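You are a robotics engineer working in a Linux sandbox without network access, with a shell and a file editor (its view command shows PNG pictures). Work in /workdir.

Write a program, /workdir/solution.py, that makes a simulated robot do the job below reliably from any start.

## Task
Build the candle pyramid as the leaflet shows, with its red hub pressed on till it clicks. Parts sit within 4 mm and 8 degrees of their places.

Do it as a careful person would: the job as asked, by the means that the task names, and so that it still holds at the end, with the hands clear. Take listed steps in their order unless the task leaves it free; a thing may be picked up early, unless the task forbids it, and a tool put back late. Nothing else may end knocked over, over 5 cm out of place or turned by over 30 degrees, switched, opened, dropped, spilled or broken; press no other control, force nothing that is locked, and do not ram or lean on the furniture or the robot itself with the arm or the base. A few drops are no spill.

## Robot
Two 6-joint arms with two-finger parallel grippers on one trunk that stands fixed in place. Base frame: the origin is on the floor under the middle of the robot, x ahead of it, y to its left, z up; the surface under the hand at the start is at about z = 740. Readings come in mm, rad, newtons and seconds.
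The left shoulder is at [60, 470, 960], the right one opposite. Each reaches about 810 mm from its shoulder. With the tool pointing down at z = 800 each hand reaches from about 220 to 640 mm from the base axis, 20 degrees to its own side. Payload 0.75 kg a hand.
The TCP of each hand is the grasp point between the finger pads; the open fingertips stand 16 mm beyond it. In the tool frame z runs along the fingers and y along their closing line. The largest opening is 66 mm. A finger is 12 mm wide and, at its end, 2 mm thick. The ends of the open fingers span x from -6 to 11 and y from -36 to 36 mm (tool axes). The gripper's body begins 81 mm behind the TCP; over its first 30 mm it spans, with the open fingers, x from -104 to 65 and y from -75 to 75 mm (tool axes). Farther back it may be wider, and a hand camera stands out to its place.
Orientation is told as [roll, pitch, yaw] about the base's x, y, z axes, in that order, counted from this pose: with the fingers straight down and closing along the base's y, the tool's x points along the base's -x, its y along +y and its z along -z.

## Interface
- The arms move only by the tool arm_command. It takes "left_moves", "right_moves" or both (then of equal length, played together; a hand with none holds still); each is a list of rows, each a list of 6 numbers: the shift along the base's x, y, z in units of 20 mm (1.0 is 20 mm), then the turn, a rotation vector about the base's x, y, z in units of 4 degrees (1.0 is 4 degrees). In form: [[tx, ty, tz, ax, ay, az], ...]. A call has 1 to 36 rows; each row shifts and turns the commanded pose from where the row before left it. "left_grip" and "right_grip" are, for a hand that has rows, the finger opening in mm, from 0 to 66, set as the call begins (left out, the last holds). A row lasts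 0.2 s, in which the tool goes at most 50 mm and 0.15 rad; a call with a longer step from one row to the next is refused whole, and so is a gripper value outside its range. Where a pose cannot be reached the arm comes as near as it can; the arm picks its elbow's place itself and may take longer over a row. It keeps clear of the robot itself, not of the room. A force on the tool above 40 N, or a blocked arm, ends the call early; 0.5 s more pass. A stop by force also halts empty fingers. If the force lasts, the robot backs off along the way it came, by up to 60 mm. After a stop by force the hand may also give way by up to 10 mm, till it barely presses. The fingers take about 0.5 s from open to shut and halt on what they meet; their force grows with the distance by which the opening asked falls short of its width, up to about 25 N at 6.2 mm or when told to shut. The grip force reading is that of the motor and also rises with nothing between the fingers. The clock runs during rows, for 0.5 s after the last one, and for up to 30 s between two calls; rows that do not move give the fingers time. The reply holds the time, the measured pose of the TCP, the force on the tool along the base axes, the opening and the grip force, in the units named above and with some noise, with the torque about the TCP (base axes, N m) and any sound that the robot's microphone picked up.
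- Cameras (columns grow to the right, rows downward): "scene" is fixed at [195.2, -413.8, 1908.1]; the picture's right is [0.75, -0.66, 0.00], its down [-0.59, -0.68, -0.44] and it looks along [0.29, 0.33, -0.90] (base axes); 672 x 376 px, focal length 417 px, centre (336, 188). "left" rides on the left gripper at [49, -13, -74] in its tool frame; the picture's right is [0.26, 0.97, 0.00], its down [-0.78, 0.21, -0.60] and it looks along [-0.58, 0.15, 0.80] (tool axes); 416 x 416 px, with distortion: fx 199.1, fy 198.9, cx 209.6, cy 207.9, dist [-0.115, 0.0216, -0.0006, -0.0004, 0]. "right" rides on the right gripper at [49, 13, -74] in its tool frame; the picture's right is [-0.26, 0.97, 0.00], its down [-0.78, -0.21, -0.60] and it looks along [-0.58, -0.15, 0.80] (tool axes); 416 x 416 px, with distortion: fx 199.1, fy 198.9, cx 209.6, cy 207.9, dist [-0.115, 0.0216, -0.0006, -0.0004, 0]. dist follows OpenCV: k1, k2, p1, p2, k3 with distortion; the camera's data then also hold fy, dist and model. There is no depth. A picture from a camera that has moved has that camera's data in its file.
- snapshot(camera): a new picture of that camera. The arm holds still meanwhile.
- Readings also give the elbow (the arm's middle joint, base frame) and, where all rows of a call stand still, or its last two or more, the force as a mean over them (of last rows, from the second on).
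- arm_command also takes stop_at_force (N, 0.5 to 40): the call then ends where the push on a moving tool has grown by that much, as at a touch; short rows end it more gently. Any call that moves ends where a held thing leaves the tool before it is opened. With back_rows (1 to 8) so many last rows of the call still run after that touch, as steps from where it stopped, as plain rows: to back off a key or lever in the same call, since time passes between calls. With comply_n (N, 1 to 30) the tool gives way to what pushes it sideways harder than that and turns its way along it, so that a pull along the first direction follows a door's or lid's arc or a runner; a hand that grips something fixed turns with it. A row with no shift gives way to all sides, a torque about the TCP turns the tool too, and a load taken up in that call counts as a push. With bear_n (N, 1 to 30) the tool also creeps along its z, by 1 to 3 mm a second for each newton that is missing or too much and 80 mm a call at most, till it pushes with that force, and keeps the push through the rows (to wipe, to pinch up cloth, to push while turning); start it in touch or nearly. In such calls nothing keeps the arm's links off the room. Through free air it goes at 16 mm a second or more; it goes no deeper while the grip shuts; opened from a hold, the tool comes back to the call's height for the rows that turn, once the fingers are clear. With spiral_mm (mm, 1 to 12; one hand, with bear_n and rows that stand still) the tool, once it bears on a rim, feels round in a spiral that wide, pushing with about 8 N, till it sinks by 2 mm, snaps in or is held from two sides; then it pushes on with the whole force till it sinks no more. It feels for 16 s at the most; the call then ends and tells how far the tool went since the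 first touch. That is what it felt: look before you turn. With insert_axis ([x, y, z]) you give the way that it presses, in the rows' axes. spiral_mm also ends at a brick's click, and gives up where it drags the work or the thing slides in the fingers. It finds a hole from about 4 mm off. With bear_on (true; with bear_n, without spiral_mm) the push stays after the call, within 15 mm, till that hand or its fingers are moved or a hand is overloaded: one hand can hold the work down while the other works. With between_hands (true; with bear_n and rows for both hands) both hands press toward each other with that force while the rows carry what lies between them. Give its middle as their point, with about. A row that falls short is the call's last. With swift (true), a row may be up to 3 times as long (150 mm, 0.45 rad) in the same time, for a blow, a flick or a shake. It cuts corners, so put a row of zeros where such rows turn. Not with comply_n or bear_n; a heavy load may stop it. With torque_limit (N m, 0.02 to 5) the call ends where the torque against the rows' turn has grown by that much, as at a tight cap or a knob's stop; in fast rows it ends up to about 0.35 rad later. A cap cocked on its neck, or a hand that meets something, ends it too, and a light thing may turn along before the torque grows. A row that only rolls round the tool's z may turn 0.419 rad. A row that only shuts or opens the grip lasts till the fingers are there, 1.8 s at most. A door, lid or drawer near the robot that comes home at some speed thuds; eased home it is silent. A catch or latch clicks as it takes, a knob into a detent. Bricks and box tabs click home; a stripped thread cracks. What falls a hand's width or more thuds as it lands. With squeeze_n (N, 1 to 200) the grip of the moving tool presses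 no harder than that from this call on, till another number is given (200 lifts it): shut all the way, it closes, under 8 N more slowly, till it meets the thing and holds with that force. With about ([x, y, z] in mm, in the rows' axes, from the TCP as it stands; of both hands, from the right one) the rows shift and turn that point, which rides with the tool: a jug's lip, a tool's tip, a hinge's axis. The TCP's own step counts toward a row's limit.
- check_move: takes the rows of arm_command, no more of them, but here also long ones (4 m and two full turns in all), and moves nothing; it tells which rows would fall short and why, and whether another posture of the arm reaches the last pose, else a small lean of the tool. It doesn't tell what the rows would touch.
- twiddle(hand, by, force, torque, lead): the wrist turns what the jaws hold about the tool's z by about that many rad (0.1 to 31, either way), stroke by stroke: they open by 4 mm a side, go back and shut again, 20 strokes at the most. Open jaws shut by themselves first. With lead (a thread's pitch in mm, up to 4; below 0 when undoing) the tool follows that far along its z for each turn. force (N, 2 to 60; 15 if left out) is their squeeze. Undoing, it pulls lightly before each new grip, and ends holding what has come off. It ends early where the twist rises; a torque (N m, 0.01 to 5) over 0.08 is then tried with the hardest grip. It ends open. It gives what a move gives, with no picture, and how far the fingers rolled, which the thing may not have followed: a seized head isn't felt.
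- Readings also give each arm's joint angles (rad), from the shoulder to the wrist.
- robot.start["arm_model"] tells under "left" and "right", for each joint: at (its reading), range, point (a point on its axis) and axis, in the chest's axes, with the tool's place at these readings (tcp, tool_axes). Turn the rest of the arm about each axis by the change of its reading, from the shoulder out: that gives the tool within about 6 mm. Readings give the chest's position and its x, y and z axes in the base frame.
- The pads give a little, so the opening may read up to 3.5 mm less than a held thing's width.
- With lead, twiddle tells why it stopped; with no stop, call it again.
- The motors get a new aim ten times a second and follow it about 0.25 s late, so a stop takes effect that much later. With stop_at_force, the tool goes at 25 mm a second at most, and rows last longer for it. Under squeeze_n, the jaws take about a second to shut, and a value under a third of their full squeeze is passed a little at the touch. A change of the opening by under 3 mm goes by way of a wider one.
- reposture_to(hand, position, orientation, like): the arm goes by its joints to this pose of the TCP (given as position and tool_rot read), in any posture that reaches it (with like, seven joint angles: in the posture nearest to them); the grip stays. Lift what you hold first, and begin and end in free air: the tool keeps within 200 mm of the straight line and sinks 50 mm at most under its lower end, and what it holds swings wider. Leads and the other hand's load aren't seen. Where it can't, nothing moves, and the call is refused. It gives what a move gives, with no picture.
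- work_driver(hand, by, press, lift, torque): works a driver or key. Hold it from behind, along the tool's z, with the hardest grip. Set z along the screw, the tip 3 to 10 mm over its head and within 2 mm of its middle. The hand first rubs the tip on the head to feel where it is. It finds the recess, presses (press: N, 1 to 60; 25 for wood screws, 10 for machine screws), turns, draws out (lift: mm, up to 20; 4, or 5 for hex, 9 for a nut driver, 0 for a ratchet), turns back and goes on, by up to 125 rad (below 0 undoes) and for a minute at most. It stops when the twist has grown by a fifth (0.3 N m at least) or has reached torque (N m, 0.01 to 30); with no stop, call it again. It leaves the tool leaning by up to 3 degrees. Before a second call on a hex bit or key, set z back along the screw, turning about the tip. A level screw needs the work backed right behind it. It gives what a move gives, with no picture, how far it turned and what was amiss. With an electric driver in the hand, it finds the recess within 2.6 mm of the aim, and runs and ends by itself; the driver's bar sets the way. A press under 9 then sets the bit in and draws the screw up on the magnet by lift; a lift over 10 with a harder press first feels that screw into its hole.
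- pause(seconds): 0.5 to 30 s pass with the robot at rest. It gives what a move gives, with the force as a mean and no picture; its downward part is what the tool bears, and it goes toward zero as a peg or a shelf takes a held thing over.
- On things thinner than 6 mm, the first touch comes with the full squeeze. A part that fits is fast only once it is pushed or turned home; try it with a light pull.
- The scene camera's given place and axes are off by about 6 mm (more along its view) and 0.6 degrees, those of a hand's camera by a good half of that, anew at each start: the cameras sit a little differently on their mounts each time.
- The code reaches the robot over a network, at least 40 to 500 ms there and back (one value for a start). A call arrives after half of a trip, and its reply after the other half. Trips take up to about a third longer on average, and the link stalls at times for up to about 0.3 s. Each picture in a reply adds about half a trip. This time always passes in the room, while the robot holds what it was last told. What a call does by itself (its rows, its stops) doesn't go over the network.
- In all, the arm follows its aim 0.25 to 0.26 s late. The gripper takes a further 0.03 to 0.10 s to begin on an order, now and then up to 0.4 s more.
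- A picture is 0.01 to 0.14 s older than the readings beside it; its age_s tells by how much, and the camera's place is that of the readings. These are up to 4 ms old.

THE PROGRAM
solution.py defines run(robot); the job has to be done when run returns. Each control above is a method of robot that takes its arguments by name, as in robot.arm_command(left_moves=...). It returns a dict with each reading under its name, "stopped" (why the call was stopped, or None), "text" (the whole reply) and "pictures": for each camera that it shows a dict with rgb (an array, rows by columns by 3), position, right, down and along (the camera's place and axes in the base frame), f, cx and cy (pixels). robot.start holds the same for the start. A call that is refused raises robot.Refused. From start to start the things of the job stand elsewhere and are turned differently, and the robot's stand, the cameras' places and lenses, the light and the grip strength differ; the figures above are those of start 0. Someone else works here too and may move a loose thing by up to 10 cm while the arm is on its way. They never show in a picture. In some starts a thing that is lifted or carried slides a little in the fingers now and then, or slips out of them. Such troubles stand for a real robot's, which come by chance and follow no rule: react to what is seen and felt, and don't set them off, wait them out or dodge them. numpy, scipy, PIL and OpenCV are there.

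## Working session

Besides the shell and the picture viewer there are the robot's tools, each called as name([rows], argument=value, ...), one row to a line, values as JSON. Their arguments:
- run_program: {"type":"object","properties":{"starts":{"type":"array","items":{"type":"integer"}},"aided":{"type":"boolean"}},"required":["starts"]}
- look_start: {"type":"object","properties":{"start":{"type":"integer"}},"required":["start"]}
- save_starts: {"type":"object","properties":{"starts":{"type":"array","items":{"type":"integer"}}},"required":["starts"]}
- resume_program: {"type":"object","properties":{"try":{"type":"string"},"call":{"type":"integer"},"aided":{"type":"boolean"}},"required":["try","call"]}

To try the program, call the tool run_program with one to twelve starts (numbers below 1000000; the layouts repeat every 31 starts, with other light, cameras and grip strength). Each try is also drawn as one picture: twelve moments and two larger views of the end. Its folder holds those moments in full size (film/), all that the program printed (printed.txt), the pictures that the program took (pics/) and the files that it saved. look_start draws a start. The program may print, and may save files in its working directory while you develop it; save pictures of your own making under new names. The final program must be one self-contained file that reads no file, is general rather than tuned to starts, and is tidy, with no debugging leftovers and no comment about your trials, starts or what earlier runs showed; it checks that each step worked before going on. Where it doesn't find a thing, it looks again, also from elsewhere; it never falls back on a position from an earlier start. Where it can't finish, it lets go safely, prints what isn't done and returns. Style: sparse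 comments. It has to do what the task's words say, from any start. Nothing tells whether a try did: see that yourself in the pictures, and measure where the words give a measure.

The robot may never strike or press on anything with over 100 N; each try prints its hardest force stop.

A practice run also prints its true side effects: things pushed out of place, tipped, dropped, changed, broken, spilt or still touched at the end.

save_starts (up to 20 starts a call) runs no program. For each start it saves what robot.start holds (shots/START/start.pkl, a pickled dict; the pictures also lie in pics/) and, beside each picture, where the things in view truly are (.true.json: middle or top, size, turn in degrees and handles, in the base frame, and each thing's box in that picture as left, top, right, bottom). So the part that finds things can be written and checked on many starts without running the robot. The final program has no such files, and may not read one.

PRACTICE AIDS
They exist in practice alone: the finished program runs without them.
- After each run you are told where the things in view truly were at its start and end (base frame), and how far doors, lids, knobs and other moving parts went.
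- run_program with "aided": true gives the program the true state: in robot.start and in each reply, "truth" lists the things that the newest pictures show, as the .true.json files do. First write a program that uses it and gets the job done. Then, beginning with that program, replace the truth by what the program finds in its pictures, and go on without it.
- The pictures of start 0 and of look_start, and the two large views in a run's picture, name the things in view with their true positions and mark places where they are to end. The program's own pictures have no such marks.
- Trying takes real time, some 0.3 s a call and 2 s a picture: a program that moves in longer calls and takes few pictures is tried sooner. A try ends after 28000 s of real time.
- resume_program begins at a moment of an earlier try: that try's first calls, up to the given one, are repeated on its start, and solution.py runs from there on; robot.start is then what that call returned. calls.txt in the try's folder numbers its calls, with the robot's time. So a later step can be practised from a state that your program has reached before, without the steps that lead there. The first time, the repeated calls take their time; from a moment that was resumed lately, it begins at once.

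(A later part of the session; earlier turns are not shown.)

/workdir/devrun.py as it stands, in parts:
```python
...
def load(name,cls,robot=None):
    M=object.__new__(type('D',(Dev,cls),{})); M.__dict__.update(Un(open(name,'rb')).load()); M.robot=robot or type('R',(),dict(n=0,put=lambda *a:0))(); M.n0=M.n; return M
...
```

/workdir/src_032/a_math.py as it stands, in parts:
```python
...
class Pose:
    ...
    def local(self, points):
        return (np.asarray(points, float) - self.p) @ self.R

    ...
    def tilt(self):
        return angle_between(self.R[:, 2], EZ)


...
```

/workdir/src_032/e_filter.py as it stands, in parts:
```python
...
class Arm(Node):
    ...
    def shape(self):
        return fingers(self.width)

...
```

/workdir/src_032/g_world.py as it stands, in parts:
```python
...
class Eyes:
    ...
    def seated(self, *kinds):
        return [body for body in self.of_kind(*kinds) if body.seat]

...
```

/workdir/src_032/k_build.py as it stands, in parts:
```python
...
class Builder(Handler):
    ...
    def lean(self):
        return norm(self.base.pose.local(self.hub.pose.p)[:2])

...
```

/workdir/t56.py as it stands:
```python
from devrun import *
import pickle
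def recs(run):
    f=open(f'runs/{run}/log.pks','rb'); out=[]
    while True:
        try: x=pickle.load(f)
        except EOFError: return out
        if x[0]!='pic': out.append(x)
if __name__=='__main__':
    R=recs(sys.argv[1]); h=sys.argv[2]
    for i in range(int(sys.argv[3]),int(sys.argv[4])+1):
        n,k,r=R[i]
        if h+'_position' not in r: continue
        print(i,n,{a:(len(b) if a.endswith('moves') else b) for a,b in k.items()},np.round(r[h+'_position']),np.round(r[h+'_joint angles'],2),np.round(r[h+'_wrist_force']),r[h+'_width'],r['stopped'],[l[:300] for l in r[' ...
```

run_program(starts=[248,251,254,256,261,263,268,276,284,286,289,296], aided=true)

```text
start 248: the program ran to its end; ended at 1567 s after 883 calls; force stops 0; side effects: none; picture: runs/032_start248/film.png
truly, at the start (base frame, mm): pyramid base middle [484.0, 4.0, 760.0], turned -85.0 degrees; turntable middle [579.0, -512.0, 835.0], turned 41.0 degrees; little fir tree middle [380.0, 163.0, 772.0], turned -178.0 degrees; pyramid candle middle [323.0, 427.0, 782.0], turned -94.0 degrees; little fir tree middle [345.0, 297.0, 772.0], turned -118.0 degrees; pyramid candle middle [320.0, 382.0, 782.0], turned -94.0 degrees; little fir tree middle [291.0, 75.0, 772.0], turned 111.0 degrees; pyramid candle middle [316.0, 337.0, 782.0], turned -94.0 degrees; turned pillar middle [504.0, -216.0, 841.0], turned -76.0 degrees; turned pillar middle [514.0, -260.0, 841.0], turned -76.0 degrees; turned pillar middle [525.0, -303.0, 841.0], turned -76.0 degrees; three-armed yoke middle [366.0, -220.0, 745.0], turned -88.0 degrees; pyramid vane middle [579.0, 436.0, 747.0], turned -12.0 degrees; pyramid vane middle [508.0, 365.0, 765.0], turned 0.0 degrees; pyramid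 vane middle [404.0, 346.0, 747.0], turned 79.0 degrees; pyramid vane middle [508.0, 265.0, 765.0], turned 0.0 degrees
truly, at the end (base frame, mm): pyramid base middle [423.0, 1.0, 760.0], turned -90.0 degrees; turntable middle [424.0, 1.0, 864.0], turned -24.0 degrees; little fir tree middle [409.0, -30.0, 821.0], turned 28.0 degrees; pyramid candle middle [463.0, -67.0, 801.0], turned 72.0 degrees; little fir tree middle [403.0, 28.0, 821.0], turned -160.0 degrees; pyramid candle middle [344.0, 1.0, 801.0], turned -4.0 degrees; little fir tree middle [457.0, 6.0, 821.0], turned 57.0 degrees; pyramid candle middle [463.0, 70.0, 801.0], turned -96.0 degrees; turned pillar middle [388.0, -60.0, 835.0], turned -41.0 degrees; turned pillar middle [493.0, 1.0, 835.0], turned -69.0 degrees; turned pillar middle [388.0, 62.0, 835.0], turned -106.0 degrees; three-armed yoke middle [414.0, 16.0, 915.0], turned 30.0 degrees; pyramid vane middle [492.0, -26.0, 982.0], turned -22.0 degrees; pyramid vane middle [366.0, -44.0, 982.0], turned -142.0 degrees; pyramid vane middle [355.0, 28.0, 981.0], turned 158.0 degrees; pyramid vane middle [434.0, -71.0, 982.0], turned -82.0 degrees

start 251: the program ran to its end; ended at 1389 s after 875 calls; force stops 0; side effects: none; picture: runs/032_start251/film.png
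truly, at the start (base frame, mm): pyramid base middle [403.0, 3.0, 760.0], turned 97.0 degrees; turntable middle [544.0, -250.0, 844.0], turned -53.0 degrees; little fir tree middle [238.0, 12.0, 751.0], turned -83.0 degrees; pyramid candle middle [197.0, 360.0, 782.0], turned -90.0 degrees; little fir tree middle [562.0, 247.0, 772.0], turned 144.0 degrees; pyramid candle middle [197.0, 315.0, 782.0], turned -90.0 degrees; little fir tree middle [243.0, 493.0, 751.0], turned 132.0 degrees; pyramid candle middle [197.0, 270.0, 782.0], turned -90.0 degrees; turned pillar middle [434.0, -175.0, 841.0], turned -91.0 degrees; turned pillar middle [433.0, -220.0, 841.0], turned -91.0 degrees; turned pillar middle [432.0, -265.0, 841.0], turned -91.0 degrees; three-armed yoke middle [276.0, -264.0, 745.0], turned -78.0 degrees; pyramid vane middle [409.0, 424.0, 765.0], turned 0.0 degrees; pyramid vane middle [420.0, 534.0, 747.0], turned -165.0 degrees; pyramid vane middle [409.0, 324.0, 765.0], turned 0.0 degrees; pyramid vane middle [275.0, 252.0, 747.0], turned -85.0 degrees
truly, at the end (base frame, mm): pyramid base middle [396.0, 19.0, 760.0], turned 30.0 degrees; turntable middle [396.0, 19.0, 864.0], turned 64.0 degrees; little fir tree middle [394.0, 54.0, 821.0], turned -131.0 degrees; pyramid candle middle [317.0, 19.0, 801.0], turned 63.0 degrees; little fir tree middle [368.0, 0.0, 821.0], turned -132.0 degrees; pyramid candle middle [435.0, -50.0, 801.0], turned 161.0 degrees; little fir tree middle [427.0, 5.0, 821.0], turned 109.0 degrees; pyramid candle middle [436.0, 87.0, 801.0], turned -13.0 degrees; turned pillar middle [360.0, -42.0, 835.0], turned -86.0 degrees; turned pillar middle [465.0, 19.0, 835.0], turned -82.0 degrees; turned pillar middle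 [361.0, 80.0, 835.0], turned -151.0 degrees; three-armed yoke middle [386.0, 4.0, 915.0], turned 150.0 degrees; pyramid vane middle [382.0, -53.0, 982.0], turned -101.0 degrees; pyramid vane middle [451.0, -29.0, 982.0], turned -41.0 degrees; pyramid vane middle [327.0, -5.0, 981.0], turned -161.0 degrees; pyramid vane middle [465.0, 43.0, 982.0], turned 19.0 degrees

start 254: the program ran to its end; ended at 1665 s after 923 calls; force stops 0; side effects: none; picture: runs/032_start254/film.png
truly, at the start (base frame, mm): pyramid base middle [466.0, 39.0, 760.0], turned 93.0 degrees; turntable middle [637.0, -161.0, 844.0], turned 94.0 degrees; little fir tree middle [236.0, 119.0, 772.0], turned 65.0 degrees; pyramid candle middle [241.0, 474.0, 782.0], turned -92.0 degrees; little fir tree middle [342.0, 379.0, 772.0], turned -160.0 degrees; pyramid candle middle [239.0, 429.0, 782.0], turned -92.0 degrees; little fir tree middle [553.0, 335.0, 772.0], turned 147.0 degrees; pyramid candle middle [238.0, 384.0, 782.0], turned -92.0 degrees; turned pillar middle [486.0, -133.0, 841.0], turned -96.0 degrees; turned pillar middle [481.0, -178.0, 841.0], turned -96.0 degrees; turned pillar middle [476.0, -223.0, 841.0], turned -96.0 degrees; three-armed yoke middle [331.0, -188.0, 745.0], turned 7.0 degrees; pyramid vane middle [604.0, 435.0, 747.0], turned 115.0 degrees; pyramid vane middle [451.0, 414.0, 765.0], turned 1.0 degrees; pyramid vane middle [452.0, 364.0, 765.0], turned 1.0 degrees; pyramid vane middle [453.0, 314.0, 765.0], turned 1.0 degrees
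truly, at the end (base frame, mm): pyramid base middle [439.0, 9.0, 760.0], turned 150.0 degrees; turntable middle [439.0, 9.0, 864.0], turned 128.0 degrees; little fir tree middle [466.0, 30.0, 821.0], turned 93.0 degrees; pyramid candle middle [478.0, 78.0, 801.0], turned -96.0 degrees; little fir tree middle [407.0, 22.0, 821.0], turned 105.0 degrees; pyramid candle middle [478.0, -59.0, 801.0], turned 78.0 degrees; little fir tree middle [443.0, -25.0, 821.0], turned 160.0 degrees; pyramid candle middle [360.0, 9.0, 801.0], turned 29.0 degrees; turned pillar middle [404.0, -51.0, 835.0], turned -68.0 degrees; turned pillar middle [403.0, 70.0, 835.0], turned -137.0 degrees; turned pillar middle [509.0, 10.0, 835.0], turned -113.0 degrees; three-armed yoke middle [455.0, 10.0, 915.0], turned -90.0 degrees; pyramid vane middle [504.0, 42.0, 982.0], turned 27.0 degrees; pyramid vane middle [378.0, 50.0, 981.0], turned 147.0 degrees; pyramid vane middle [373.0, -23.0, 981.0], turned -153.0 degrees; pyramid vane middle [443.0, 83.0, 981.0], turned 87.0 degrees

start 256: the program ran to its end; ended at 1678 s after 989 calls; force stops 0; side effects: none; picture: runs/032_start256/film.png
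truly, at the start (base frame, mm): pyramid base middle [418.0, -150.0, 760.0], turned -90.0 degrees; turntable middle [582.0, -564.0, 835.0], turned 146.0 degrees; little fir tree middle [309.0, 138.0, 772.0], turned 114.0 degrees; pyramid candle middle [253.0, 252.0, 782.0], turned -93.0 degrees; little fir tree middle [257.0, -81.0, 772.0], turned 36.0 degrees; pyramid candle middle [250.0, 207.0, 782.0], turned -93.0 degrees; little fir tree middle [315.0, 3.0, 772.0], turned 30.0 degrees; pyramid candle middle [248.0, 163.0, 782.0], turned -93.0 degrees; turned pillar middle [487.0, -360.0, 841.0], turned -92.0 degrees; turned pillar middle [485.0, -405.0, 841.0], turned -92.0 degrees; turned pillar middle [484.0, -450.0, 841.0], turned -92.0 degrees; three-armed yoke middle [310.0, -415.0, 745.0], turned 14.0 degrees; pyramid vane middle [583.0, 213.0, 747.0], turned -63.0 degrees; pyramid vane middle [293.0, 332.0, 747.0], turned 178.0 degrees; pyramid vane middle [458.0, 165.0, 765.0], turned 0.0 degrees; pyramid vane middle [458.0, 115.0, 765.0], turned 0.0 degrees
truly, at the end (base frame, mm): pyramid base middle [379.0, -124.0, 760.0], turned -89.0 degrees; turntable middle [379.0, -124.0, 864.0], turned -166.0 degrees; little fir tree middle [371.0, -91.0, 821.0], turned 149.0 degrees; pyramid candle middle [300.0, -125.0, 801.0], turned -5.0 degrees; little fir tree middle [354.0, -148.0, 821.0], turned -143.0 degrees; pyramid candle middle [418.0, -55.0, 801.0], turned -56.0 degrees; little fir tree middle [412.0, -134.0, 821.0], turned -12.0 degrees; pyramid candle middle [420.0, -192.0, 801.0], turned -75.0 degrees; turned pillar middle [345.0, -185.0, 835.0], turned -72.0 degrees; turned pillar middle [449.0, -123.0, 835.0], turned -38.0 degrees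; turned pillar middle [343.0, -64.0, 835.0], turned -154.0 degrees; three-armed yoke middle [372.0, -139.0, 915.0], turned 151.0 degrees; pyramid vane middle [308.0, -141.0, 982.0], turned -166.0 degrees; pyramid vane middle [430.0, -177.0, 981.0], turned -46.0 degrees; pyramid vane middle [400.0, -54.0, 981.0], turned 74.0 degrees; pyramid vane middle [328.0, -72.0, 982.0], turned 135.0 degrees

start 261: the program ran to its end; ended at 2210 s after 1235 calls; force stops 0; side effects: none; picture: runs/032_start261/film.png
truly, at the start (base frame, mm): pyramid base middle [502.0, -86.0, 760.0], turned -88.0 degrees; turntable middle [654.0, -464.0, 835.0], turned -109.0 degrees; little fir tree middle [390.0, 146.0, 772.0], turned -173.0 degrees; pyramid candle middle [308.0, 254.0, 782.0], turned -84.0 degrees; little fir tree middle [348.0, -137.0, 772.0], turned 91.0 degrees; pyramid candle middle [313.0, 209.0, 782.0], turned -84.0 degrees; little fir tree middle [342.0, -198.0, 772.0], turned -71.0 degrees; pyramid candle middle [318.0, 164.0, 782.0], turned -84.0 degrees; turned pillar middle [542.0, -290.0, 841.0], turned -88.0 degrees; turned pillar middle [544.0, -335.0, 841.0], turned -88.0 degrees; turned pillar middle [545.0, -380.0, 841.0], turned -88.0 degrees; three-armed yoke middle [342.0, -328.0, 745.0], turned -98.0 degrees; pyramid vane middle [508.0, 315.0, 765.0], turned 0.0 degrees; pyramid vane middle [646.0, 413.0, 747.0], turned 19.0 degrees; pyramid vane middle [334.0, 396.0, 747.0], turned 27.0 degrees; pyramid vane middle [643.0, 246.0, 747.0], turned 152.0 degrees
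truly, at the end (base frame, mm): pyramid base middle [464.0, -78.0, 760.0], turned -89.0 degrees; turntable middle [464.0, -77.0, 864.0], turned -151.0 degrees; little fir tree middle [447.0, -107.0, 821.0], turned -122.0 degrees; pyramid candle middle [386.0, -79.0, 801.0], turned -5.0 degrees; little fir tree middle [498.0, -78.0, 821.0], turned -116.0 degrees; pyramid candle middle [503.0, -9.0, 801.0], turned -50.0 degrees; little fir tree middle [447.0, -48.0, 821.0], turned 144.0 degrees; pyramid candle middle [505.0, -145.0, 801.0], turned -84.0 degrees; turned pillar middle [430.0, -139.0, 835.0], turned -68.0 degrees; turned pillar middle [534.0, -76.0, 835.0], turned -50.0 degrees; turned pillar middle [428.0, -18.0, 835.0], turned -134.0 degrees; three-armed yoke middle [456.0, -63.0, 915.0], turned 31.0 degrees; pyramid vane middle [537.0, -76.0, 982.0], turned 1.0 degrees; pyramid vane middle [499.0, -13.0, 982.0], turned 61.0 degrees; pyramid vane middle [502.0, -140.0, 982.0], turned -59.0 degrees; pyramid vane middle [429.0, -141.0, 982.0], turned -119.0 degrees

start 263: the program ran to its end; ended at 1657 s after 904 calls; force stops 0; side effects: none; picture: runs/032_start263/film.png
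truly, at the start (base frame, mm): pyramid base middle [469.0, -99.0, 760.0], turned -92.0 degrees; turntable middle [731.0, -457.0, 835.0], turned -180.0 degrees; little fir tree middle [274.0, 150.0, 772.0], turned 131.0 degrees; pyramid candle middle [328.0, 315.0, 782.0], turned -90.0 degrees; little fir tree middle [310.0, -3.0, 772.0], turned 114.0 degrees; pyramid candle middle [328.0, 270.0, 782.0], turned -90.0 degrees; little fir tree middle [626.0, 79.0, 772.0], turned 94.0 degrees; pyramid candle middle [328.0, 225.0, 782.0], turned -90.0 degrees; turned pillar middle [615.0, -295.0, 841.0], turned -79.0 degrees; turned pillar middle [624.0, -339.0, 841.0], turned -79.0 degrees; turned pillar middle [632.0, -383.0, 841.0], turned -79.0 degrees; three-armed yoke middle [369.0, -294.0, 745.0], turned -93.0 degrees; pyramid vane middle [413.0, 355.0, 747.0], turned 52.0 degrees; pyramid vane middle [678.0, 344.0, 747.0], turned 56.0 degrees; pyramid vane middle [508.0, 215.0, 765.0], turned 0.0 degrees; pyramid vane middle [508.0, 165.0, 765.0], turned 0.0 degrees
truly, at the end (base frame, mm): pyramid base middle [425.0, -86.0, 760.0], turned -88.0 degrees; turntable middle [424.0, -87.0, 864.0], turned 42.0 degrees; little fir tree middle [435.0, -54.0, 821.0], turned -71.0 degrees; pyramid candle middle [346.0, -89.0, 801.0], turned -17.0 degrees; little fir tree middle [447.0, -112.0, 821.0], turned -71.0 degrees; pyramid candle middle [462.0, -16.0, 801.0], turned -46.0 degrees; little fir tree middle [391.0, -94.0, 821.0], turned 180.0 degrees; pyramid candle middle [466.0, -153.0, 801.0], turned -75.0 degrees; turned pillar middle [392.0, -148.0, 835.0], turned -22.0 degrees; turned pillar middle [495.0, -84.0, 835.0], turned -44.0 degrees; turned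 pillar middle [388.0, -27.0, 835.0], turned -125.0 degrees; three-armed yoke middle [416.0, -71.0, 915.0], turned 32.0 degrees; pyramid vane middle [423.0, -160.0, 982.0], turned -91.0 degrees; pyramid vane middle [488.0, -50.0, 982.0], turned 29.0 degrees; pyramid vane middle [425.0, -13.0, 981.0], turned 89.0 degrees; pyramid vane middle [488.0, -123.0, 982.0], turned -31.0 degrees

start 268: the program ran to its end; ended at 2099 s after 984 calls; force stops 0; side effects: none; picture: runs/032_start268/film.png
truly, at the start (base frame, mm): pyramid base middle [585.0, -22.0, 760.0], turned 93.0 degrees; turntable middle [543.0, -498.0, 844.0], turned 56.0 degrees; little fir tree middle [394.0, 71.0, 772.0], turned 64.0 degrees; pyramid candle middle [287.0, 453.0, 782.0], turned -83.0 degrees; little fir tree middle [387.0, 126.0, 772.0], turned 64.0 degrees; pyramid candle middle [292.0, 408.0, 782.0], turned -83.0 degrees; little fir tree middle [320.0, 77.0, 772.0], turned 55.0 degrees; pyramid candle middle [298.0, 363.0, 782.0], turned -83.0 degrees; turned pillar middle [528.0, -211.0, 841.0], turned -87.0 degrees; turned pillar middle [530.0, -256.0, 841.0], turned -87.0 degrees; turned pillar middle [532.0, -301.0, 841.0], turned -87.0 degrees; three-armed yoke middle [368.0, -173.0, 745.0], turned -87.0 degrees; pyramid vane middle [651.0, 418.0, 747.0], turned 3.0 degrees; pyramid vane middle [410.0, 552.0, 747.0], turned -75.0 degrees; pyramid vane middle [493.0, 291.0, 765.0], turned 0.0 degrees; pyramid vane middle [493.0, 241.0, 765.0], turned 0.0 degrees
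truly, at the end (base frame, mm): pyramid base middle [470.0, -46.0, 760.0], turned 152.0 degrees; turntable middle [470.0, -46.0, 864.0], turned 62.0 degrees; little fir tree middle [501.0, -62.0, 821.0], turned -76.0 degrees; pyramid candle middle [512.0, -113.0, 801.0], turned 81.0 degrees; little fir tree middle [468.0, -12.0, 821.0], turned -52.0 degrees; pyramid candle middle [391.0, -49.0, 801.0], turned 16.0 degrees; little fir tree middle [441.0, -65.0, 821.0], turned 7.0 degrees; pyramid candle middle [507.0, 24.0, 801.0], turned 118.0 degrees; turned pillar middle [437.0, -108.0, 835.0], turned -60.0 degrees; turned pillar middle [433.0, 13.0, 835.0], turned -123.0 degrees; turned pillar middle [540.0, -44.0, 835.0], turned -67.0 degrees; three-armed yoke middle [461.0, -32.0, 915.0], turned 32.0 degrees; pyramid vane middle [397.0, -36.0, 981.0], turned 171.0 degrees; pyramid vane middle [424.0, -104.0, 981.0], turned -129.0 degrees; pyramid vane middle [542.0, -58.0, 982.0], turned -9.0 degrees; pyramid vane middle [515.0, 11.0, 982.0], turned 51.0 degrees

start 276: the program ran to its end; ended at 1727 s after 965 calls; force stops 0; side effects: none; picture: runs/032_start276/film.png
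truly, at the start (base frame, mm): pyramid base middle [484.0, -52.0, 760.0], turned -91.0 degrees; turntable middle [450.0, -426.0, 835.0], turned 166.0 degrees; little fir tree middle [393.0, 259.0, 772.0], turned 140.0 degrees; pyramid candle middle [283.0, 365.0, 782.0], turned -81.0 degrees; little fir tree middle [378.0, 198.0, 772.0], turned -172.0 degrees; pyramid candle middle [290.0, 320.0, 782.0], turned -81.0 degrees; little fir tree middle [324.0, -18.0, 772.0], turned -88.0 degrees; pyramid candle middle [297.0, 276.0, 782.0], turned -81.0 degrees; turned pillar middle [627.0, -302.0, 841.0], turned -114.0 degrees; turned pillar middle [608.0, -343.0, 841.0], turned -114.0 degrees; turned pillar middle [589.0, -384.0, 841.0], turned -114.0 degrees; three-armed yoke middle [371.0, -260.0, 745.0], turned -93.0 degrees; pyramid vane middle [430.0, 491.0, 747.0], turned -162.0 degrees; pyramid vane middle [611.0, 309.0, 747.0], turned -71.0 degrees; pyramid vane middle [636.0, 177.0, 747.0], turned 45.0 degrees; pyramid vane middle [508.0, 215.0, 765.0], turned 0.0 degrees
truly, at the end (base frame, mm): pyramid base middle [484.0, -53.0, 760.0], turned -91.0 degrees; turntable middle [484.0, -53.0, 864.0], turned -90.0 degrees; little fir tree middle [501.0, -83.0, 821.0], turned -56.0 degrees; pyramid candle middle [524.0, 15.0, 801.0], turned -39.0 degrees; little fir tree middle [449.0, -52.0, 821.0], turned -131.0 degrees; pyramid candle middle [522.0, -121.0, 801.0], turned 104.0 degrees; little fir tree middle [502.0, -23.0, 821.0], turned 6.0 degrees; pyramid candle middle [405.0, -52.0, 801.0], turned 19.0 degrees; turned pillar middle [448.0, -113.0, 835.0], turned -56.0 degrees; turned pillar middle [449.0, 8.0, 835.0], turned -165.0 degrees;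 turned pillar middle [554.0, -54.0, 835.0], turned -86.0 degrees; three-armed yoke middle [475.0, -38.0, 915.0], turned 29.0 degrees; pyramid vane middle [555.0, -34.0, 981.0], turned 15.0 degrees; pyramid vane middle [414.0, -73.0, 982.0], turned -165.0 degrees; pyramid vane middle [536.0, -105.0, 981.0], turned -45.0 degrees; pyramid vane middle [466.0, -124.0, 981.0], turned -105.0 degrees

start 284: the program ran to its end; ended at 1604 s after 952 calls; force stops 0; side effects: none; picture: runs/032_start284/film.png
truly, at the start (base frame, mm): pyramid base middle [409.0, -133.0, 760.0], turned -88.0 degrees; turntable middle [702.0, -449.0, 844.0], turned 121.0 degrees; little fir tree middle [245.0, -181.0, 772.0], turned -114.0 degrees; pyramid candle middle [235.0, 262.0, 782.0], turned -92.0 degrees; little fir tree middle [449.0, 360.0, 772.0], turned 12.0 degrees; pyramid candle middle [233.0, 217.0, 782.0], turned -92.0 degrees; little fir tree middle [582.0, 190.0, 772.0], turned 129.0 degrees; pyramid candle middle [232.0, 172.0, 782.0], turned -92.0 degrees; turned pillar middle [488.0, -340.0, 841.0], turned -90.0 degrees; turned pillar middle [488.0, -385.0, 841.0], turned -90.0 degrees; turned pillar middle [488.0, -430.0, 841.0], turned -90.0 degrees; three-armed yoke middle [306.0, -353.0, 745.0], turned 53.0 degrees; pyramid vane middle [531.0, 349.0, 747.0], turned -80.0 degrees; pyramid vane middle [330.0, 250.0, 747.0], turned 83.0 degrees; pyramid vane middle [458.0, 165.0, 765.0], turned 0.0 degrees; pyramid vane middle [535.0, 82.0, 747.0], turned -17.0 degrees
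truly, at the end (base frame, mm): pyramid base middle [371.0, -126.0, 760.0], turned -90.0 degrees; turntable middle [370.0, -127.0, 864.0], turned 112.0 degrees; little fir tree middle [343.0, -106.0, 821.0], turned 126.0 degrees; pyramid candle middle [292.0, -127.0, 801.0], turned 12.0 degrees; little fir tree middle [402.0, -114.0, 821.0], turned -107.0 degrees; pyramid candle middle [410.0, -58.0, 801.0], turned -44.0 degrees; little fir tree middle [366.0, -160.0, 821.0], turned -37.0 degrees; pyramid candle middle [411.0, -195.0, 801.0], turned -118.0 degrees; turned pillar middle [336.0, -187.0, 835.0], turned -52.0 degrees; turned pillar middle [441.0, -126.0, 835.0], turned -32.0 degrees; turned pillar middle [335.0, -66.0, 835.0], turned -166.0 degrees; three-armed yoke middle [362.0, -112.0, 915.0], turned 30.0 degrees; pyramid vane middle [314.0, -173.0, 981.0], turned -140.0 degrees; pyramid vane middle [439.0, -153.0, 981.0], turned -21.0 degrees; pyramid vane middle [383.0, -199.0, 981.0], turned -80.0 degrees; pyramid vane middle [357.0, -55.0, 982.0], turned 101.0 degrees

start 286: the program ran to its end; ended at 1880 s after 1045 calls; force stops 0; side effects: none; picture: runs/032_start286/film.png
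truly, at the start (base frame, mm): pyramid base middle [405.0, -153.0, 760.0], turned -92.0 degrees; turntable middle [641.0, -427.0, 844.0], turned 15.0 degrees; little fir tree middle [553.0, 62.0, 772.0], turned -52.0 degrees; pyramid candle middle [228.0, 233.0, 782.0], turned -84.0 degrees; little fir tree middle [344.0, 191.0, 772.0], turned 90.0 degrees; pyramid candle middle [233.0, 188.0, 782.0], turned -84.0 degrees; little fir tree middle [257.0, -237.0, 772.0], turned -68.0 degrees; pyramid candle middle [237.0, 144.0, 782.0], turned -84.0 degrees; turned pillar middle [475.0, -309.0, 841.0], turned -90.0 degrees; turned pillar middle [474.0, -354.0, 841.0], turned -90.0 degrees; turned pillar middle [474.0, -399.0, 841.0], turned -90.0 degrees; three-armed yoke middle [289.0, -351.0, 745.0], turned -92.0 degrees; pyramid vane middle [558.0, 333.0, 747.0], turned -117.0 degrees; pyramid vane middle [458.0, 215.0, 765.0], turned 0.0 degrees; pyramid vane middle [287.0, 399.0, 747.0], turned 103.0 degrees; pyramid vane middle [458.0, 115.0, 765.0], turned 0.0 degrees
truly, at the end (base frame, mm): pyramid base middle [361.0, -127.0, 760.0], turned -89.0 degrees; turntable middle [361.0, -126.0, 864.0], turned 152.0 degrees; little fir tree middle [327.0, -128.0, 821.0], turned 91.0 degrees; pyramid candle middle [400.0, -58.0, 801.0], turned -46.0 degrees; little fir tree middle [379.0, -155.0, 821.0], turned -129.0 degrees; pyramid candle middle [402.0, -194.0, 801.0], turned -102.0 degrees; little fir tree middle [378.0, -96.0, 821.0], turned 50.0 degrees; pyramid candle middle [283.0, -128.0, 801.0], turned 163.0 degrees; turned pillar middle [328.0, -188.0, 835.0], turned -44.0 degrees; turned pillar middle [432.0, -125.0, 835.0], turned -41.0 degrees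; turned pillar middle [325.0, -67.0, 835.0], turned -159.0 degrees; three-armed yoke middle [353.0, -112.0, 915.0], turned 31.0 degrees; pyramid vane middle [400.0, -188.0, 982.0], turned -58.0 degrees; pyramid vane middle [396.0, -62.0, 981.0], turned 62.0 degrees; pyramid vane middle [327.0, -191.0, 982.0], turned -118.0 degrees; pyramid vane middle [434.0, -123.0, 982.0], turned 2.0 degrees

start 289: the program ran to its end; ended at 2007 s after 1099 calls; force stops 0; side effects: none; picture: runs/032_start289/film.png
truly, at the start (base frame, mm): pyramid base middle [498.0, 12.0, 760.0], turned -85.0 degrees; turntable middle [490.0, -423.0, 835.0], turned 132.0 degrees; little fir tree middle [454.0, 251.0, 772.0], turned 147.0 degrees; pyramid candle middle [338.0, 414.0, 782.0], turned -83.0 degrees; little fir tree middle [435.0, 442.0, 772.0], turned -19.0 degrees; pyramid candle middle [343.0, 369.0, 782.0], turned -83.0 degrees; little fir tree middle [332.0, 217.0, 772.0], turned 44.0 degrees; pyramid candle middle [349.0, 325.0, 782.0], turned -83.0 degrees; turned pillar middle [577.0, -232.0, 841.0], turned -84.0 degrees; turned pillar middle [581.0, -277.0, 841.0], turned -84.0 degrees; turned pillar middle [586.0, -321.0, 841.0], turned -84.0 degrees; three-armed yoke middle [433.0, -221.0, 745.0], turned 168.0 degrees; pyramid vane middle [562.0, 425.0, 765.0], turned 0.0 degrees; pyramid vane middle [697.0, 377.0, 747.0], turned -113.0 degrees; pyramid vane middle [563.0, 325.0, 765.0], turned 0.0 degrees; pyramid vane middle [666.0, 65.0, 747.0], turned -98.0 degrees
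truly, at the end (base frame, mm): pyramid base middle [429.0, -7.0, 760.0], turned -90.0 degrees; turntable middle [429.0, -7.0, 864.0], turned 0.0 degrees; little fir tree middle [429.0, -41.0, 821.0], turned -2.0 degrees; pyramid candle middle [468.0, -75.0, 801.0], turned 75.0 degrees; little fir tree middle [458.0, 10.0, 821.0], turned -138.0 degrees; pyramid candle middle [350.0, -7.0, 801.0], turned 3.0 degrees; little fir tree middle [399.0, 10.0, 821.0], turned -89.0 degrees; pyramid candle middle [469.0, 61.0, 801.0], turned -73.0 degrees; turned pillar middle [393.0, -68.0, 835.0], turned -44.0 degrees; turned pillar middle [499.0, -7.0, 835.0], turned -72.0 degrees; turned pillar middle [394.0, 54.0, 835.0], turned -136.0 degrees; three-armed yoke middle [419.0, -22.0, 915.0], turned 150.0 degrees; pyramid vane middle [446.0, 64.0, 981.0], turned 77.0 degrees; pyramid vane middle [376.0, 44.0, 981.0], turned 137.0 degrees; pyramid vane middle [359.0, -27.0, 982.0], turned -163.0 degrees; pyramid vane middle [482.0, -57.0, 982.0], turned -43.0 degrees

start 296: the program ran to its end; ended at 1856 s after 1096 calls; force stops 0; side effects: none; picture: runs/032_start296/film.png
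truly, at the start (base frame, mm): pyramid base middle [571.0, -88.0, 760.0], turned 1.0 degrees; turntable middle [433.0, -465.0, 844.0], turned 5.0 degrees; little fir tree middle [333.0, 359.0, 772.0], turned 88.0 degrees; pyramid candle middle [289.0, 350.0, 782.0], turned -90.0 degrees; little fir tree middle [268.0, 6.0, 772.0], turned -176.0 degrees; pyramid candle middle [289.0, 305.0, 782.0], turned -90.0 degrees; little fir tree middle [388.0, 282.0, 772.0], turned 90.0 degrees; pyramid candle middle [289.0, 260.0, 782.0], turned -90.0 degrees; turned pillar middle [568.0, -298.0, 841.0], turned -98.0 degrees; turned pillar middle [562.0, -342.0, 841.0], turned -98.0 degrees; turned pillar middle [556.0, -387.0, 841.0], turned -98.0 degrees; three-armed yoke middle [317.0, -310.0, 745.0], turned -89.0 degrees; pyramid vane middle [441.0, 435.0, 747.0], turned -130.0 degrees; pyramid vane middle [638.0, 101.0, 747.0], turned 72.0 degrees; pyramid vane middle [373.0, 26.0, 747.0], turned 79.0 degrees; pyramid vane middle [561.0, 169.0, 747.0], turned 67.0 degrees
truly, at the end (base frame, mm): pyramid base middle [457.0, -78.0, 760.0], turned 31.0 degrees; turntable middle [457.0, -77.0, 864.0], turned -165.0 degrees; little fir tree middle [490.0, -86.0, 821.0], turned -35.0 degrees; pyramid candle middle [495.0, -9.0, 801.0], turned -72.0 degrees; little fir tree middle [448.0, -45.0, 821.0], turned -47.0 degrees; pyramid candle middle [498.0, -145.0, 801.0], turned 78.0 degrees; little fir tree middle [433.0, -101.0, 821.0], turned 78.0 degrees; pyramid candle middle [378.0, -80.0, 801.0], turned 1.0 degrees; turned pillar middle [424.0, -139.0, 835.0], turned -57.0 degrees; turned pillar middle [421.0, -18.0, 835.0], turned -158.0 degrees; turned pillar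 middle [527.0, -76.0, 835.0], turned -61.0 degrees; three-armed yoke middle [449.0, -63.0, 915.0], turned 31.0 degrees; pyramid vane middle [441.0, -148.0, 982.0], turned -103.0 degrees; pyramid vane middle [404.0, -27.0, 984.0], turned 137.0 degrees; pyramid vane middle [388.0, -98.0, 982.0], turned -163.0 degrees; pyramid vane middle [511.0, -126.0, 982.0], turned -43.0 degrees
```

```bash
cd /workdir; for s in 248 251 254 256 261 263 268 276 284 286 289 296; do echo "--- $s $(tail -2 runs/032_start$s/out.txt | tr '\n' ' ')"; grep -n 'trying again\|lost \|doubt\|sits badly\|overturned\|!!\|after [3-9]\|after 1[0-9]' runs/032_start$s/out.txt | grep -v "heard='snap\|heard='click" | cut -c1-150; done
```

```text
--- 248 The pyramid is built. cpu 212.780460325 calls 883 
46:158 sits tree after 3 [ 0.07 -1.2   0.3 ] 0.94 0.8
184:vane: the place is out of reach; trying again
--- 251 The pyramid is built. cpu 214.867938388 calls 875 
243:819 sits vane after 4 [ 0.53 -0.07  0.32] 2.58 0.8
--- 254 The pyramid is built. cpu 210.43163052499997 calls 923 
242:847 sits vane after 4 [-0.19 -0.1   0.41] 1.47 0.8
263:915 sits vane after 3 [ 0.33 -0.48  1.07] 2.33 0.8
--- 256 The pyramid is built. cpu 301.380483737 calls 989 
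160:531 sits candle after 5 [-0.07 -0.43 -0.23] 0.23 0.8
293:979 sits vane after 9 [ 0.17 -0.02  0.8 ] 1.9 0.8
--- 261 The pyramid is built. cpu 272.81829313000003 calls 1233 
162:vane: the place is out of reach; trying again
171:vane: the place is out of reach; trying again
236:800 sits vane after 4 [-0.43 -0.34  0.65] 2.05 0.8
266:919 sits vane after 4 [0.18 0.51 1.32] 1.95 0.8
306:vane: out of reach; trying again
323:vane: out of reach; trying again
--- 263 The pyramid is built. cpu 225.034044185 calls 904 
144:479 sits candle after 5 [-0.18 -0.36 -0.15] 0.25 0.8
207:682 sits vane after 3 [-0.02  0.71  1.02] 1.91 0.8
--- 268 The pyramid is built. cpu 211.499902459 calls 984 
125:440 sits candle after 3 [-0.75 -0.3  -0.64] 0.09 0.8
184:vane: the rotor is out of reach; trying again
258:869 sits vane after 4 [-0.11 -0.02  0.91] 1.76 0.8
291:976 sits vane after 6 [-0.26  0.13  0.66] 1.54 0.8
--- 276 The pyramid is built. cpu 204.450504205 calls 965 
149:521 sits candle after 3 [-0.2  -0.89 -0.48] 0.46 0.8
221:771 sits vane after 4 [-0.01 -0.18  0.82] 1.84 0.8
252:876 sits vane after 3 [0.6  0.23 1.1 ] 2.27 0.8
--- 284 The pyramid is built. cpu 255.55428148399997 calls 952 
--- 286 The pyramid is built. cpu 307.77456909100005 calls 1045 
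18:60 lost base [ 404. -157.  740.]
20:turntable: the base is not where it was; trying again
195:642 lost vane [ 297. -395.  744.]
197:vane: the vane is not where it was; trying again
228:765 sits vane after 3 [-0.4   0.56  0.76] 1.93 0.8
250:835 sits vane after 3 [ 0.13 -0.03  0.72] 1.85 0.8
306:1037 sits vane after 4 [ 0.33 -0.04  1.1 ] 2.54 0.8
--- 289 The pyramid is built. cpu 258.80727295 calls 1099 
192:637 !! stopped in row 8 (left hand)='the held thing left the tool; the commanded pose is now the measured one'stopped in row 8 (left hand): the he
193:637 lost vane [546. 160. 740.]
194:vane: the vane slipped out; trying again
253:878 sits vane after 3 [ 0.04 -0.29  0.84] 1.44 0.8
304:1091 sits vane after 4 [-0.05  0.13  0.59] 1.65 0.8
--- 296 The pyramid is built. cpu 301.41297767 calls 1096 
67:231 sits tree after 3 [-0.63  0.74 -0.08] 0.88 0.8
131:467 sits candle after 4 [-0.99 -0.86 -0.67] 1.24 0.8
260:901 lost vane [625.  50. 755.]
262:vane: the vane is not where it was; trying again
287:973 lost vane [586.  89. 745.]
322:1088 sits vane after 3 [0.11 0.06 4.52] 2.45 0.8
```

```bash
cd /workdir && cat lean.py t48.py | head -60; ls runs/032_start296 runs/032_start296/film | grep -v ck_ | head -30; tail -5 runs/032_start296/calls.txt
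```

```text
from devrun import *
def offs(T):
    g=lambda k:[t for t in T if t['name'].split()[-1]==k]
    if not g('base'): return
    b=np.array(g('base')[0]['centre']); o={}
    for t in g('turntable'): o['tt']=(np.array(t['centre'])-b)[:2]; o['tilt']=t['tilt']
    for t in g('yoke'): o['yo']=(truth_pose(t)((0,-18,0))-b)[:2]; o['yt']=t['tilt']
    if len(g('pillar'))==3: o['pi']=(np.mean([t['centre'] for t in g('pillar')],0)-b)[:2]; o['pt']=[t['tilt'] for t in g('pillar')]
    return {k:np.round(v,1).tolist() for k,v in o.items() if norm(v)<30}
if __name__=='__main__':
  for run in sys.argv[1:]:
    S=stream(run); L=[e for e in S if e[0]!='pic']; last=None; print(run)
    for _,i,r in (e for e in S if e[0]=='pic'):
        T=L[i][2].get('truth'); o=T and offs(T)
        if o and 'yo' in o and 'tt' in o and (last is None or norm(np.subtract(o['tt'],last['tt']))+norm(np.subtract(o['yo'],last['yo']))>1.9): print(i,r['tag'],o); last=o
from devrun import *
for run in sys.argv[1:]:
    S=stream(run); L=[e for e in S if e[0]!='pic']; last=None; s=run+': '
    for _,i,r in (e for e in S if e[0]=='pic'):
        T=L[i][2].get('truth') or []
        t=[t for t in T if t['name'].split()[-1]=='turntable']
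        if t and r['bodies'][4][4]=='base':
            y=t[0]['yaw']; e=heading(r['bodies'][4][2][1][:,0])/DEG
            if last is None or abs(wrap(y-last,360))>3: s+='%d %s %+d(err %d) | '%(i,r['tag'][:6],wrap(y-(last or y),360),wrap(e-y,120)); last=y
    print(s)
runs/032_start296:
calls.txt
film
film.png
log.pks
out.txt
pics
printed.txt
solution.py

runs/032_start296/film:
00_0s.png
01_38s.png
02_109s.png
03_199s.png
04_322s.png
05_451s.png
06_700s.png
07_957s.png
08_1186s.png
09_1393s.png
10_1618s.png
11_1856s.png
1092 1844.2 s snapshot
1093 1848.4 s arm_command
1094 1851.8 s arm_command
1095 1851.9 s snapshot
1096 1855.8 s arm_command
```

```bash
cd /workdir && sed -n '296,335p' runs/032_start296/out.txt | cut -c1-200; python - <<'E'
import cv2,numpy as np
im=cv2.imread('/workdir/runs/032_start296/film.png'); print(im.shape)
E
```

```text
992 put down vane 15.66 [382. 342. 746.] 85.03
== checkpoint 1002 t=1684 cpu 285
1002 vane []
1010 at grip [ 0.51 -1.17  1.06  0.15  0.23  0.44]
1015 closed 8.9 [-0.44 -0.14  1.1   0.13 -0.24  0.18]
1017 lifted 8.9 [-0.63 -0.5  -2.14  0.75  1.31 -0.67]
== checkpoint 1017 t=1702 cpu 286
1017 put down vane 6.28 [345. 364. 756.] 36.0
== checkpoint 1025 t=1716 cpu 290
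1025 vane [(6.82, 'left', -140)]
1033 retraced vane [ 0.    0.    0.    0.08 -0.2  16.  ] [ 6.97  8.88  0.24 -1.13  2.2  -2.61] 75 0.21 1.01
1033 turned right -125.0 [  -0.07    0.22   -0.07   -3.04    1.42 -111.64]
== checkpoint 1033 t=1749 cpu 292
1033 vane [(6.42, 'left', 0)]
1033 take [350. 365. 756.] 36.35 grip [21.  0.  5.] 30.0
1040 at grip [ 0.41  0.53  0.77 -0.2   0.24  0.67]
1042 closed 8.1 [-1.81  0.34  0.39 -0.15  0.7   0.71]
1044 lifted 8.1 [ 0.13  0.14  0.39 -0.85  0.93 -0.05]
1050 far [ 4.9  8.  30.1] tilt [ 2.1 -0.2] yaw -1.2 sig 0.3 Fz -3.9 1,va116/88,tu29/58,va100/97,va40/92,ba31/83,h R:va128/98,yo88/92,va122/97,va78/89,va73/93,va86/95,va80/93,hu 
1053 over [ 0.3  3.2 20.6] tilt [-0.3  0.2] yaw -0.4 sig 0.3 Fz -0.2 79,yo64/87,tu36/55,va75/94,va32/78,ba38/84,hu R:va123/97,yo91/92,va118/99,tu4/83,va79/89,va78/91,va87/97,va6 
1061 pushed [-0.6  1.3 17.7] tilt [ 1.1 -0.5] yaw 0.1 sig 0.3 Fz 0.5 ,yo70/91,tu39/58,va97/91,va32/87,ba37/86,hu36 R:va126/100,yo90/88,va113/97,va80/92,va83/91,va89/95,va66/92,h 
1064 over [-0.5  1.  19.4] tilt [ 0.7 -0.4] yaw 0.1 sig 0.3 Fz -5.8 83,yo70/91,tu36/58,va99/92,va34/76,ba36/80,hu R:va117/100,yo86/88,va114/100,va80/92,va79/97,va90/94,va61/86, 
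1072 pushed [-1.1 -2.2 18.4] tilt [1.8 0.5] yaw -0.1 sig 0.3 Fz 3.5 ,va98/84,tu38/55,va99/91,va36/77,ba36/80,hu39 R:va127/100,yo87/93,va112/100,va80/91,va80/91,va90/92,va57/85, 
1075 over [-0.7 -1.9 22. ] tilt [1.6 0.5] yaw -0.2 sig 0.3 Fz -5.6 1,va99/82,tu37/56,va58/96,va40/85,ba38/78,hu4 R:va129/99,yo85/90,va115/98,va80/92,va87/100,va89/94,va48/89,h 
1080 pushed [0.  0.3 9.7] tilt [ 0.2 -0.9] yaw -0.3 sig 0.3 Fz -2.5 5,yo70/88,tu36/50,va87/93,va11/81,ba37/86,va1 R:va127/100,yo88/90,va114/99,tu3/62,va78/96,va99/94,va91/96,va 
1083 pushed [-0.4  0.4  1.2] tilt [ 1.3 -0.2] yaw -0.1 sig 0.3 Fz 4.1 85/90,yo81/95,tu45/53,va73/82,ba42/85,hu37/89 R:va101/97,yo98/88,va101/97,va84/94,va91/97,va97/98,va91/93,hu 
1088 sits vane after 3 [0.11 0.06 4.52] 2.45 0.8
== checkpoint 1088 t=1830 cpu 302
1092 lean [  1.28   1.89 214.95]
1095 lean [  1.02   1.68 215.01]
== checkpoint 1096 t=1856 cpu 304
The pyramid is built.
cpu 301.41297767 calls 1096
(1000, 1280, 3)
```

```bash
cd /workdir && cat > endv.py <<'E'
"endv.py prefix: the last left and right pictures of each run, cropped"
import sys,glob,cv2,numpy as np,os
ims=[]
for d in sorted(glob.glob(f'/workdir/runs/{sys.argv[1]}*')):
    for h in ('left','right'):
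        f=sorted(glob.glob(d+f'/pics/*_{h}.png'),key=lambda f:int(os.path.basename(f).split('_')[0]))[-1]
        im=cv2.imread(f)[130:416,65:351].copy(); cv2.putText(im,d[-3:]+h[0],(2,14),0,.5,(0,255,255),1); ims.append(im)
while len(ims)%6: ims.append(ims[0]*0)
cv2.imwrite('/workdir/v/a.png',np.vstack([np.hstack(ims[i:i+6]) for i in range(0,len(ims),6)]))
E
python endv.py 032
```

```text
(no output)
```

View /workdir/v/a.png

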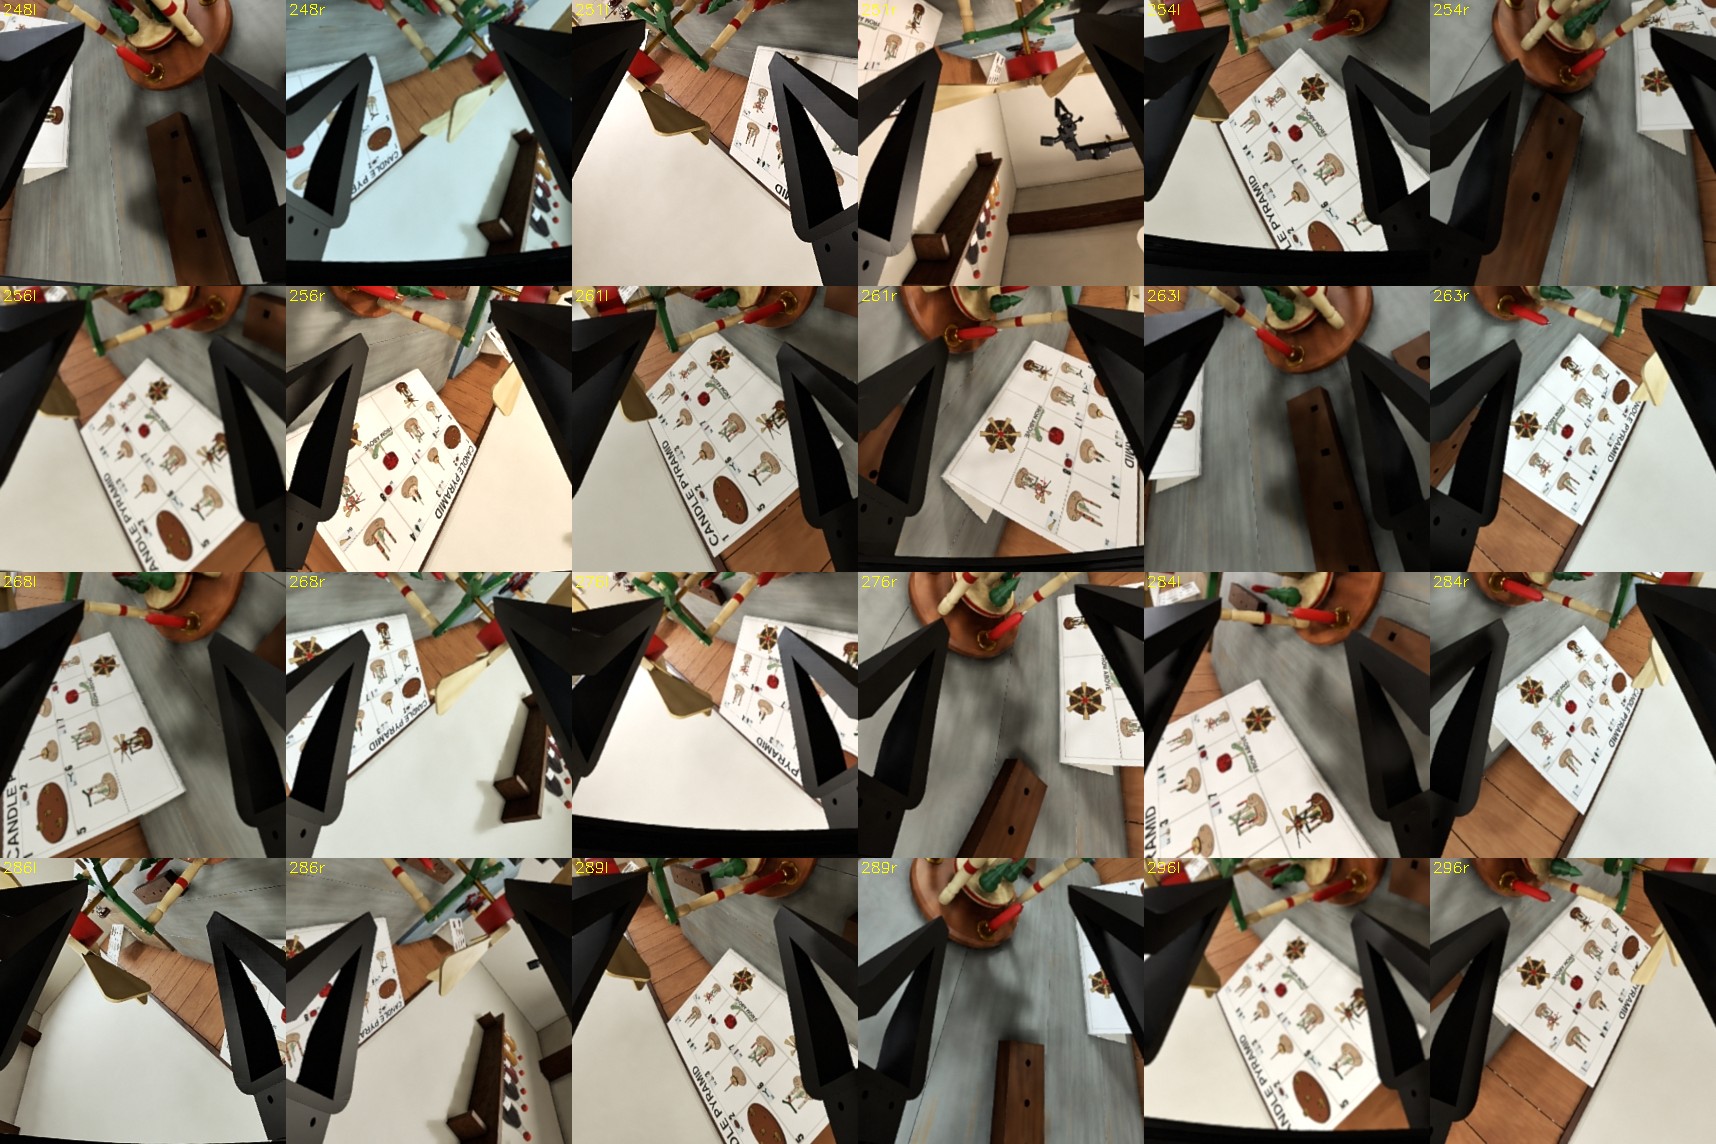

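```bash
cd /workdir && python - <<'E'
import cv2,numpy as np
im=cv2.imread('/workdir/runs/032_start296/film.png'); cv2.imwrite('v/a.png',im[500:])
E
```

```text
(no output)
```

View /workdir/v/a.png

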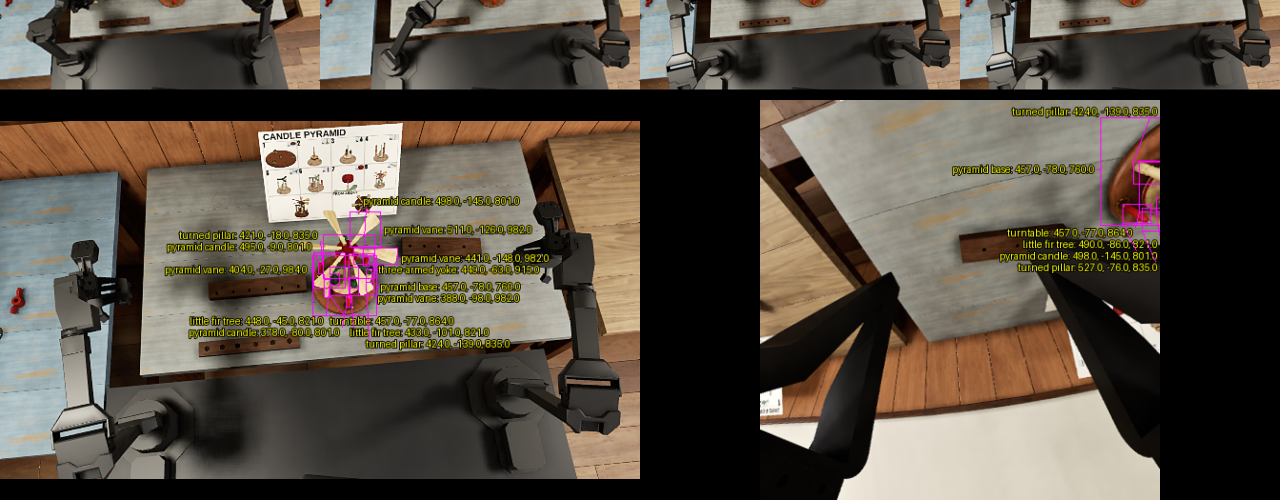

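```bash
cd /workdir && cat > chk.py <<'E'
"chk.py prefix: worst seat errors by the last estimate, and by the truth where last listed"
from devrun import *
from t56 import recs
for d in sorted(glob.glob(f'runs/{sys.argv[1]}*')):
    M=load(max(glob.glob(d+'/ck_*.pkl'),key=lambda f:int(f.split('_')[-1][:-4])),Builder); s=d[-3:]
    for k in STEPS:
        B=M.seated(k); s+=' %s%d %.1f/%.1f'%(k[:2],len(B),max([norm(b.seat.local(b.local.p)) for b in B]+[0]),max([b.local.tilt()/DEG for b in B]+[0]))
    R=recs(d[5:]); T=[r[2].get('truth') or [] for r in R]
    hub=next(((i,t) for i in range(len(T)-1,0,-1) for t in T[i] if t['name'].endswith('hub')),None)
    last=[t for t in T if len(t)>10][-1]
    print(s,'lean %.1f'%M.lean(),'| hub',hub[0],'/',len(T),round(hub[1]['centre'][2],1),'tilts',{k:max([round(t['tilt'],1) for t in last if t['name'].endswith(k)]+[0]) for k in ('tree','candle','vane','turntable')},'snap',sum('snap' in str(r[2].get('heard')) or 'click' in str(r[2].get('heard')) for r in R),'thud',sum('thud' in str(r[2].get('heard')) for r in R))
E
python chk.py 032; cat > endv.py <<'E'
"endv.py prefix: the last film frame of each run, cropped to the table"
import sys,glob,cv2,numpy as np,os
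ims=[]
for d in sorted(glob.glob(f'/workdir/runs/{sys.argv[1]}*')):
    im=cv2.imread(sorted(glob.glob(d+'/film/*.png'))[-1]); h,w=im.shape[:2]
    im=cv2.resize(im[int(h*.05):int(h*.8),int(w*.2):int(w*.85)],(420,272),interpolation=cv2.INTER_AREA); cv2.putText(im,d[-3:],(2,14),0,.5,(0,255,255),1); ims.append(im)
while len(ims)%4: ims.append(ims[0]*0)
cv2.imwrite('/workdir/v/a.png',np.vstack([np.hstack(ims[i:i+4]) for i in range(0,len(ims),4)]))
E
python endv.py 032
```

```text
Traceback (most recent call last):
  File "/workdir/chk.py", line 11, in <module>
    print(s,'lean %.1f'%M.lean(),'| hub',hub[0],'/',len(T),round(hub[1]['centre'][2],1),'tilts',{k:max([round(t['tilt'],1) for t in last if t['name'].endswith(k)]+[0]) for k in ('tree','candle','vane','turntable')},'snap',sum('snap' in str(r[2].get('heard')) or 'click' in str(r[2].get('heard')) for r in R),'thud',sum('thud' in str(r[2].get('heard')) for r in R))
                                         ~~~^^^
TypeError: 'NoneType' object is not subscriptable
```

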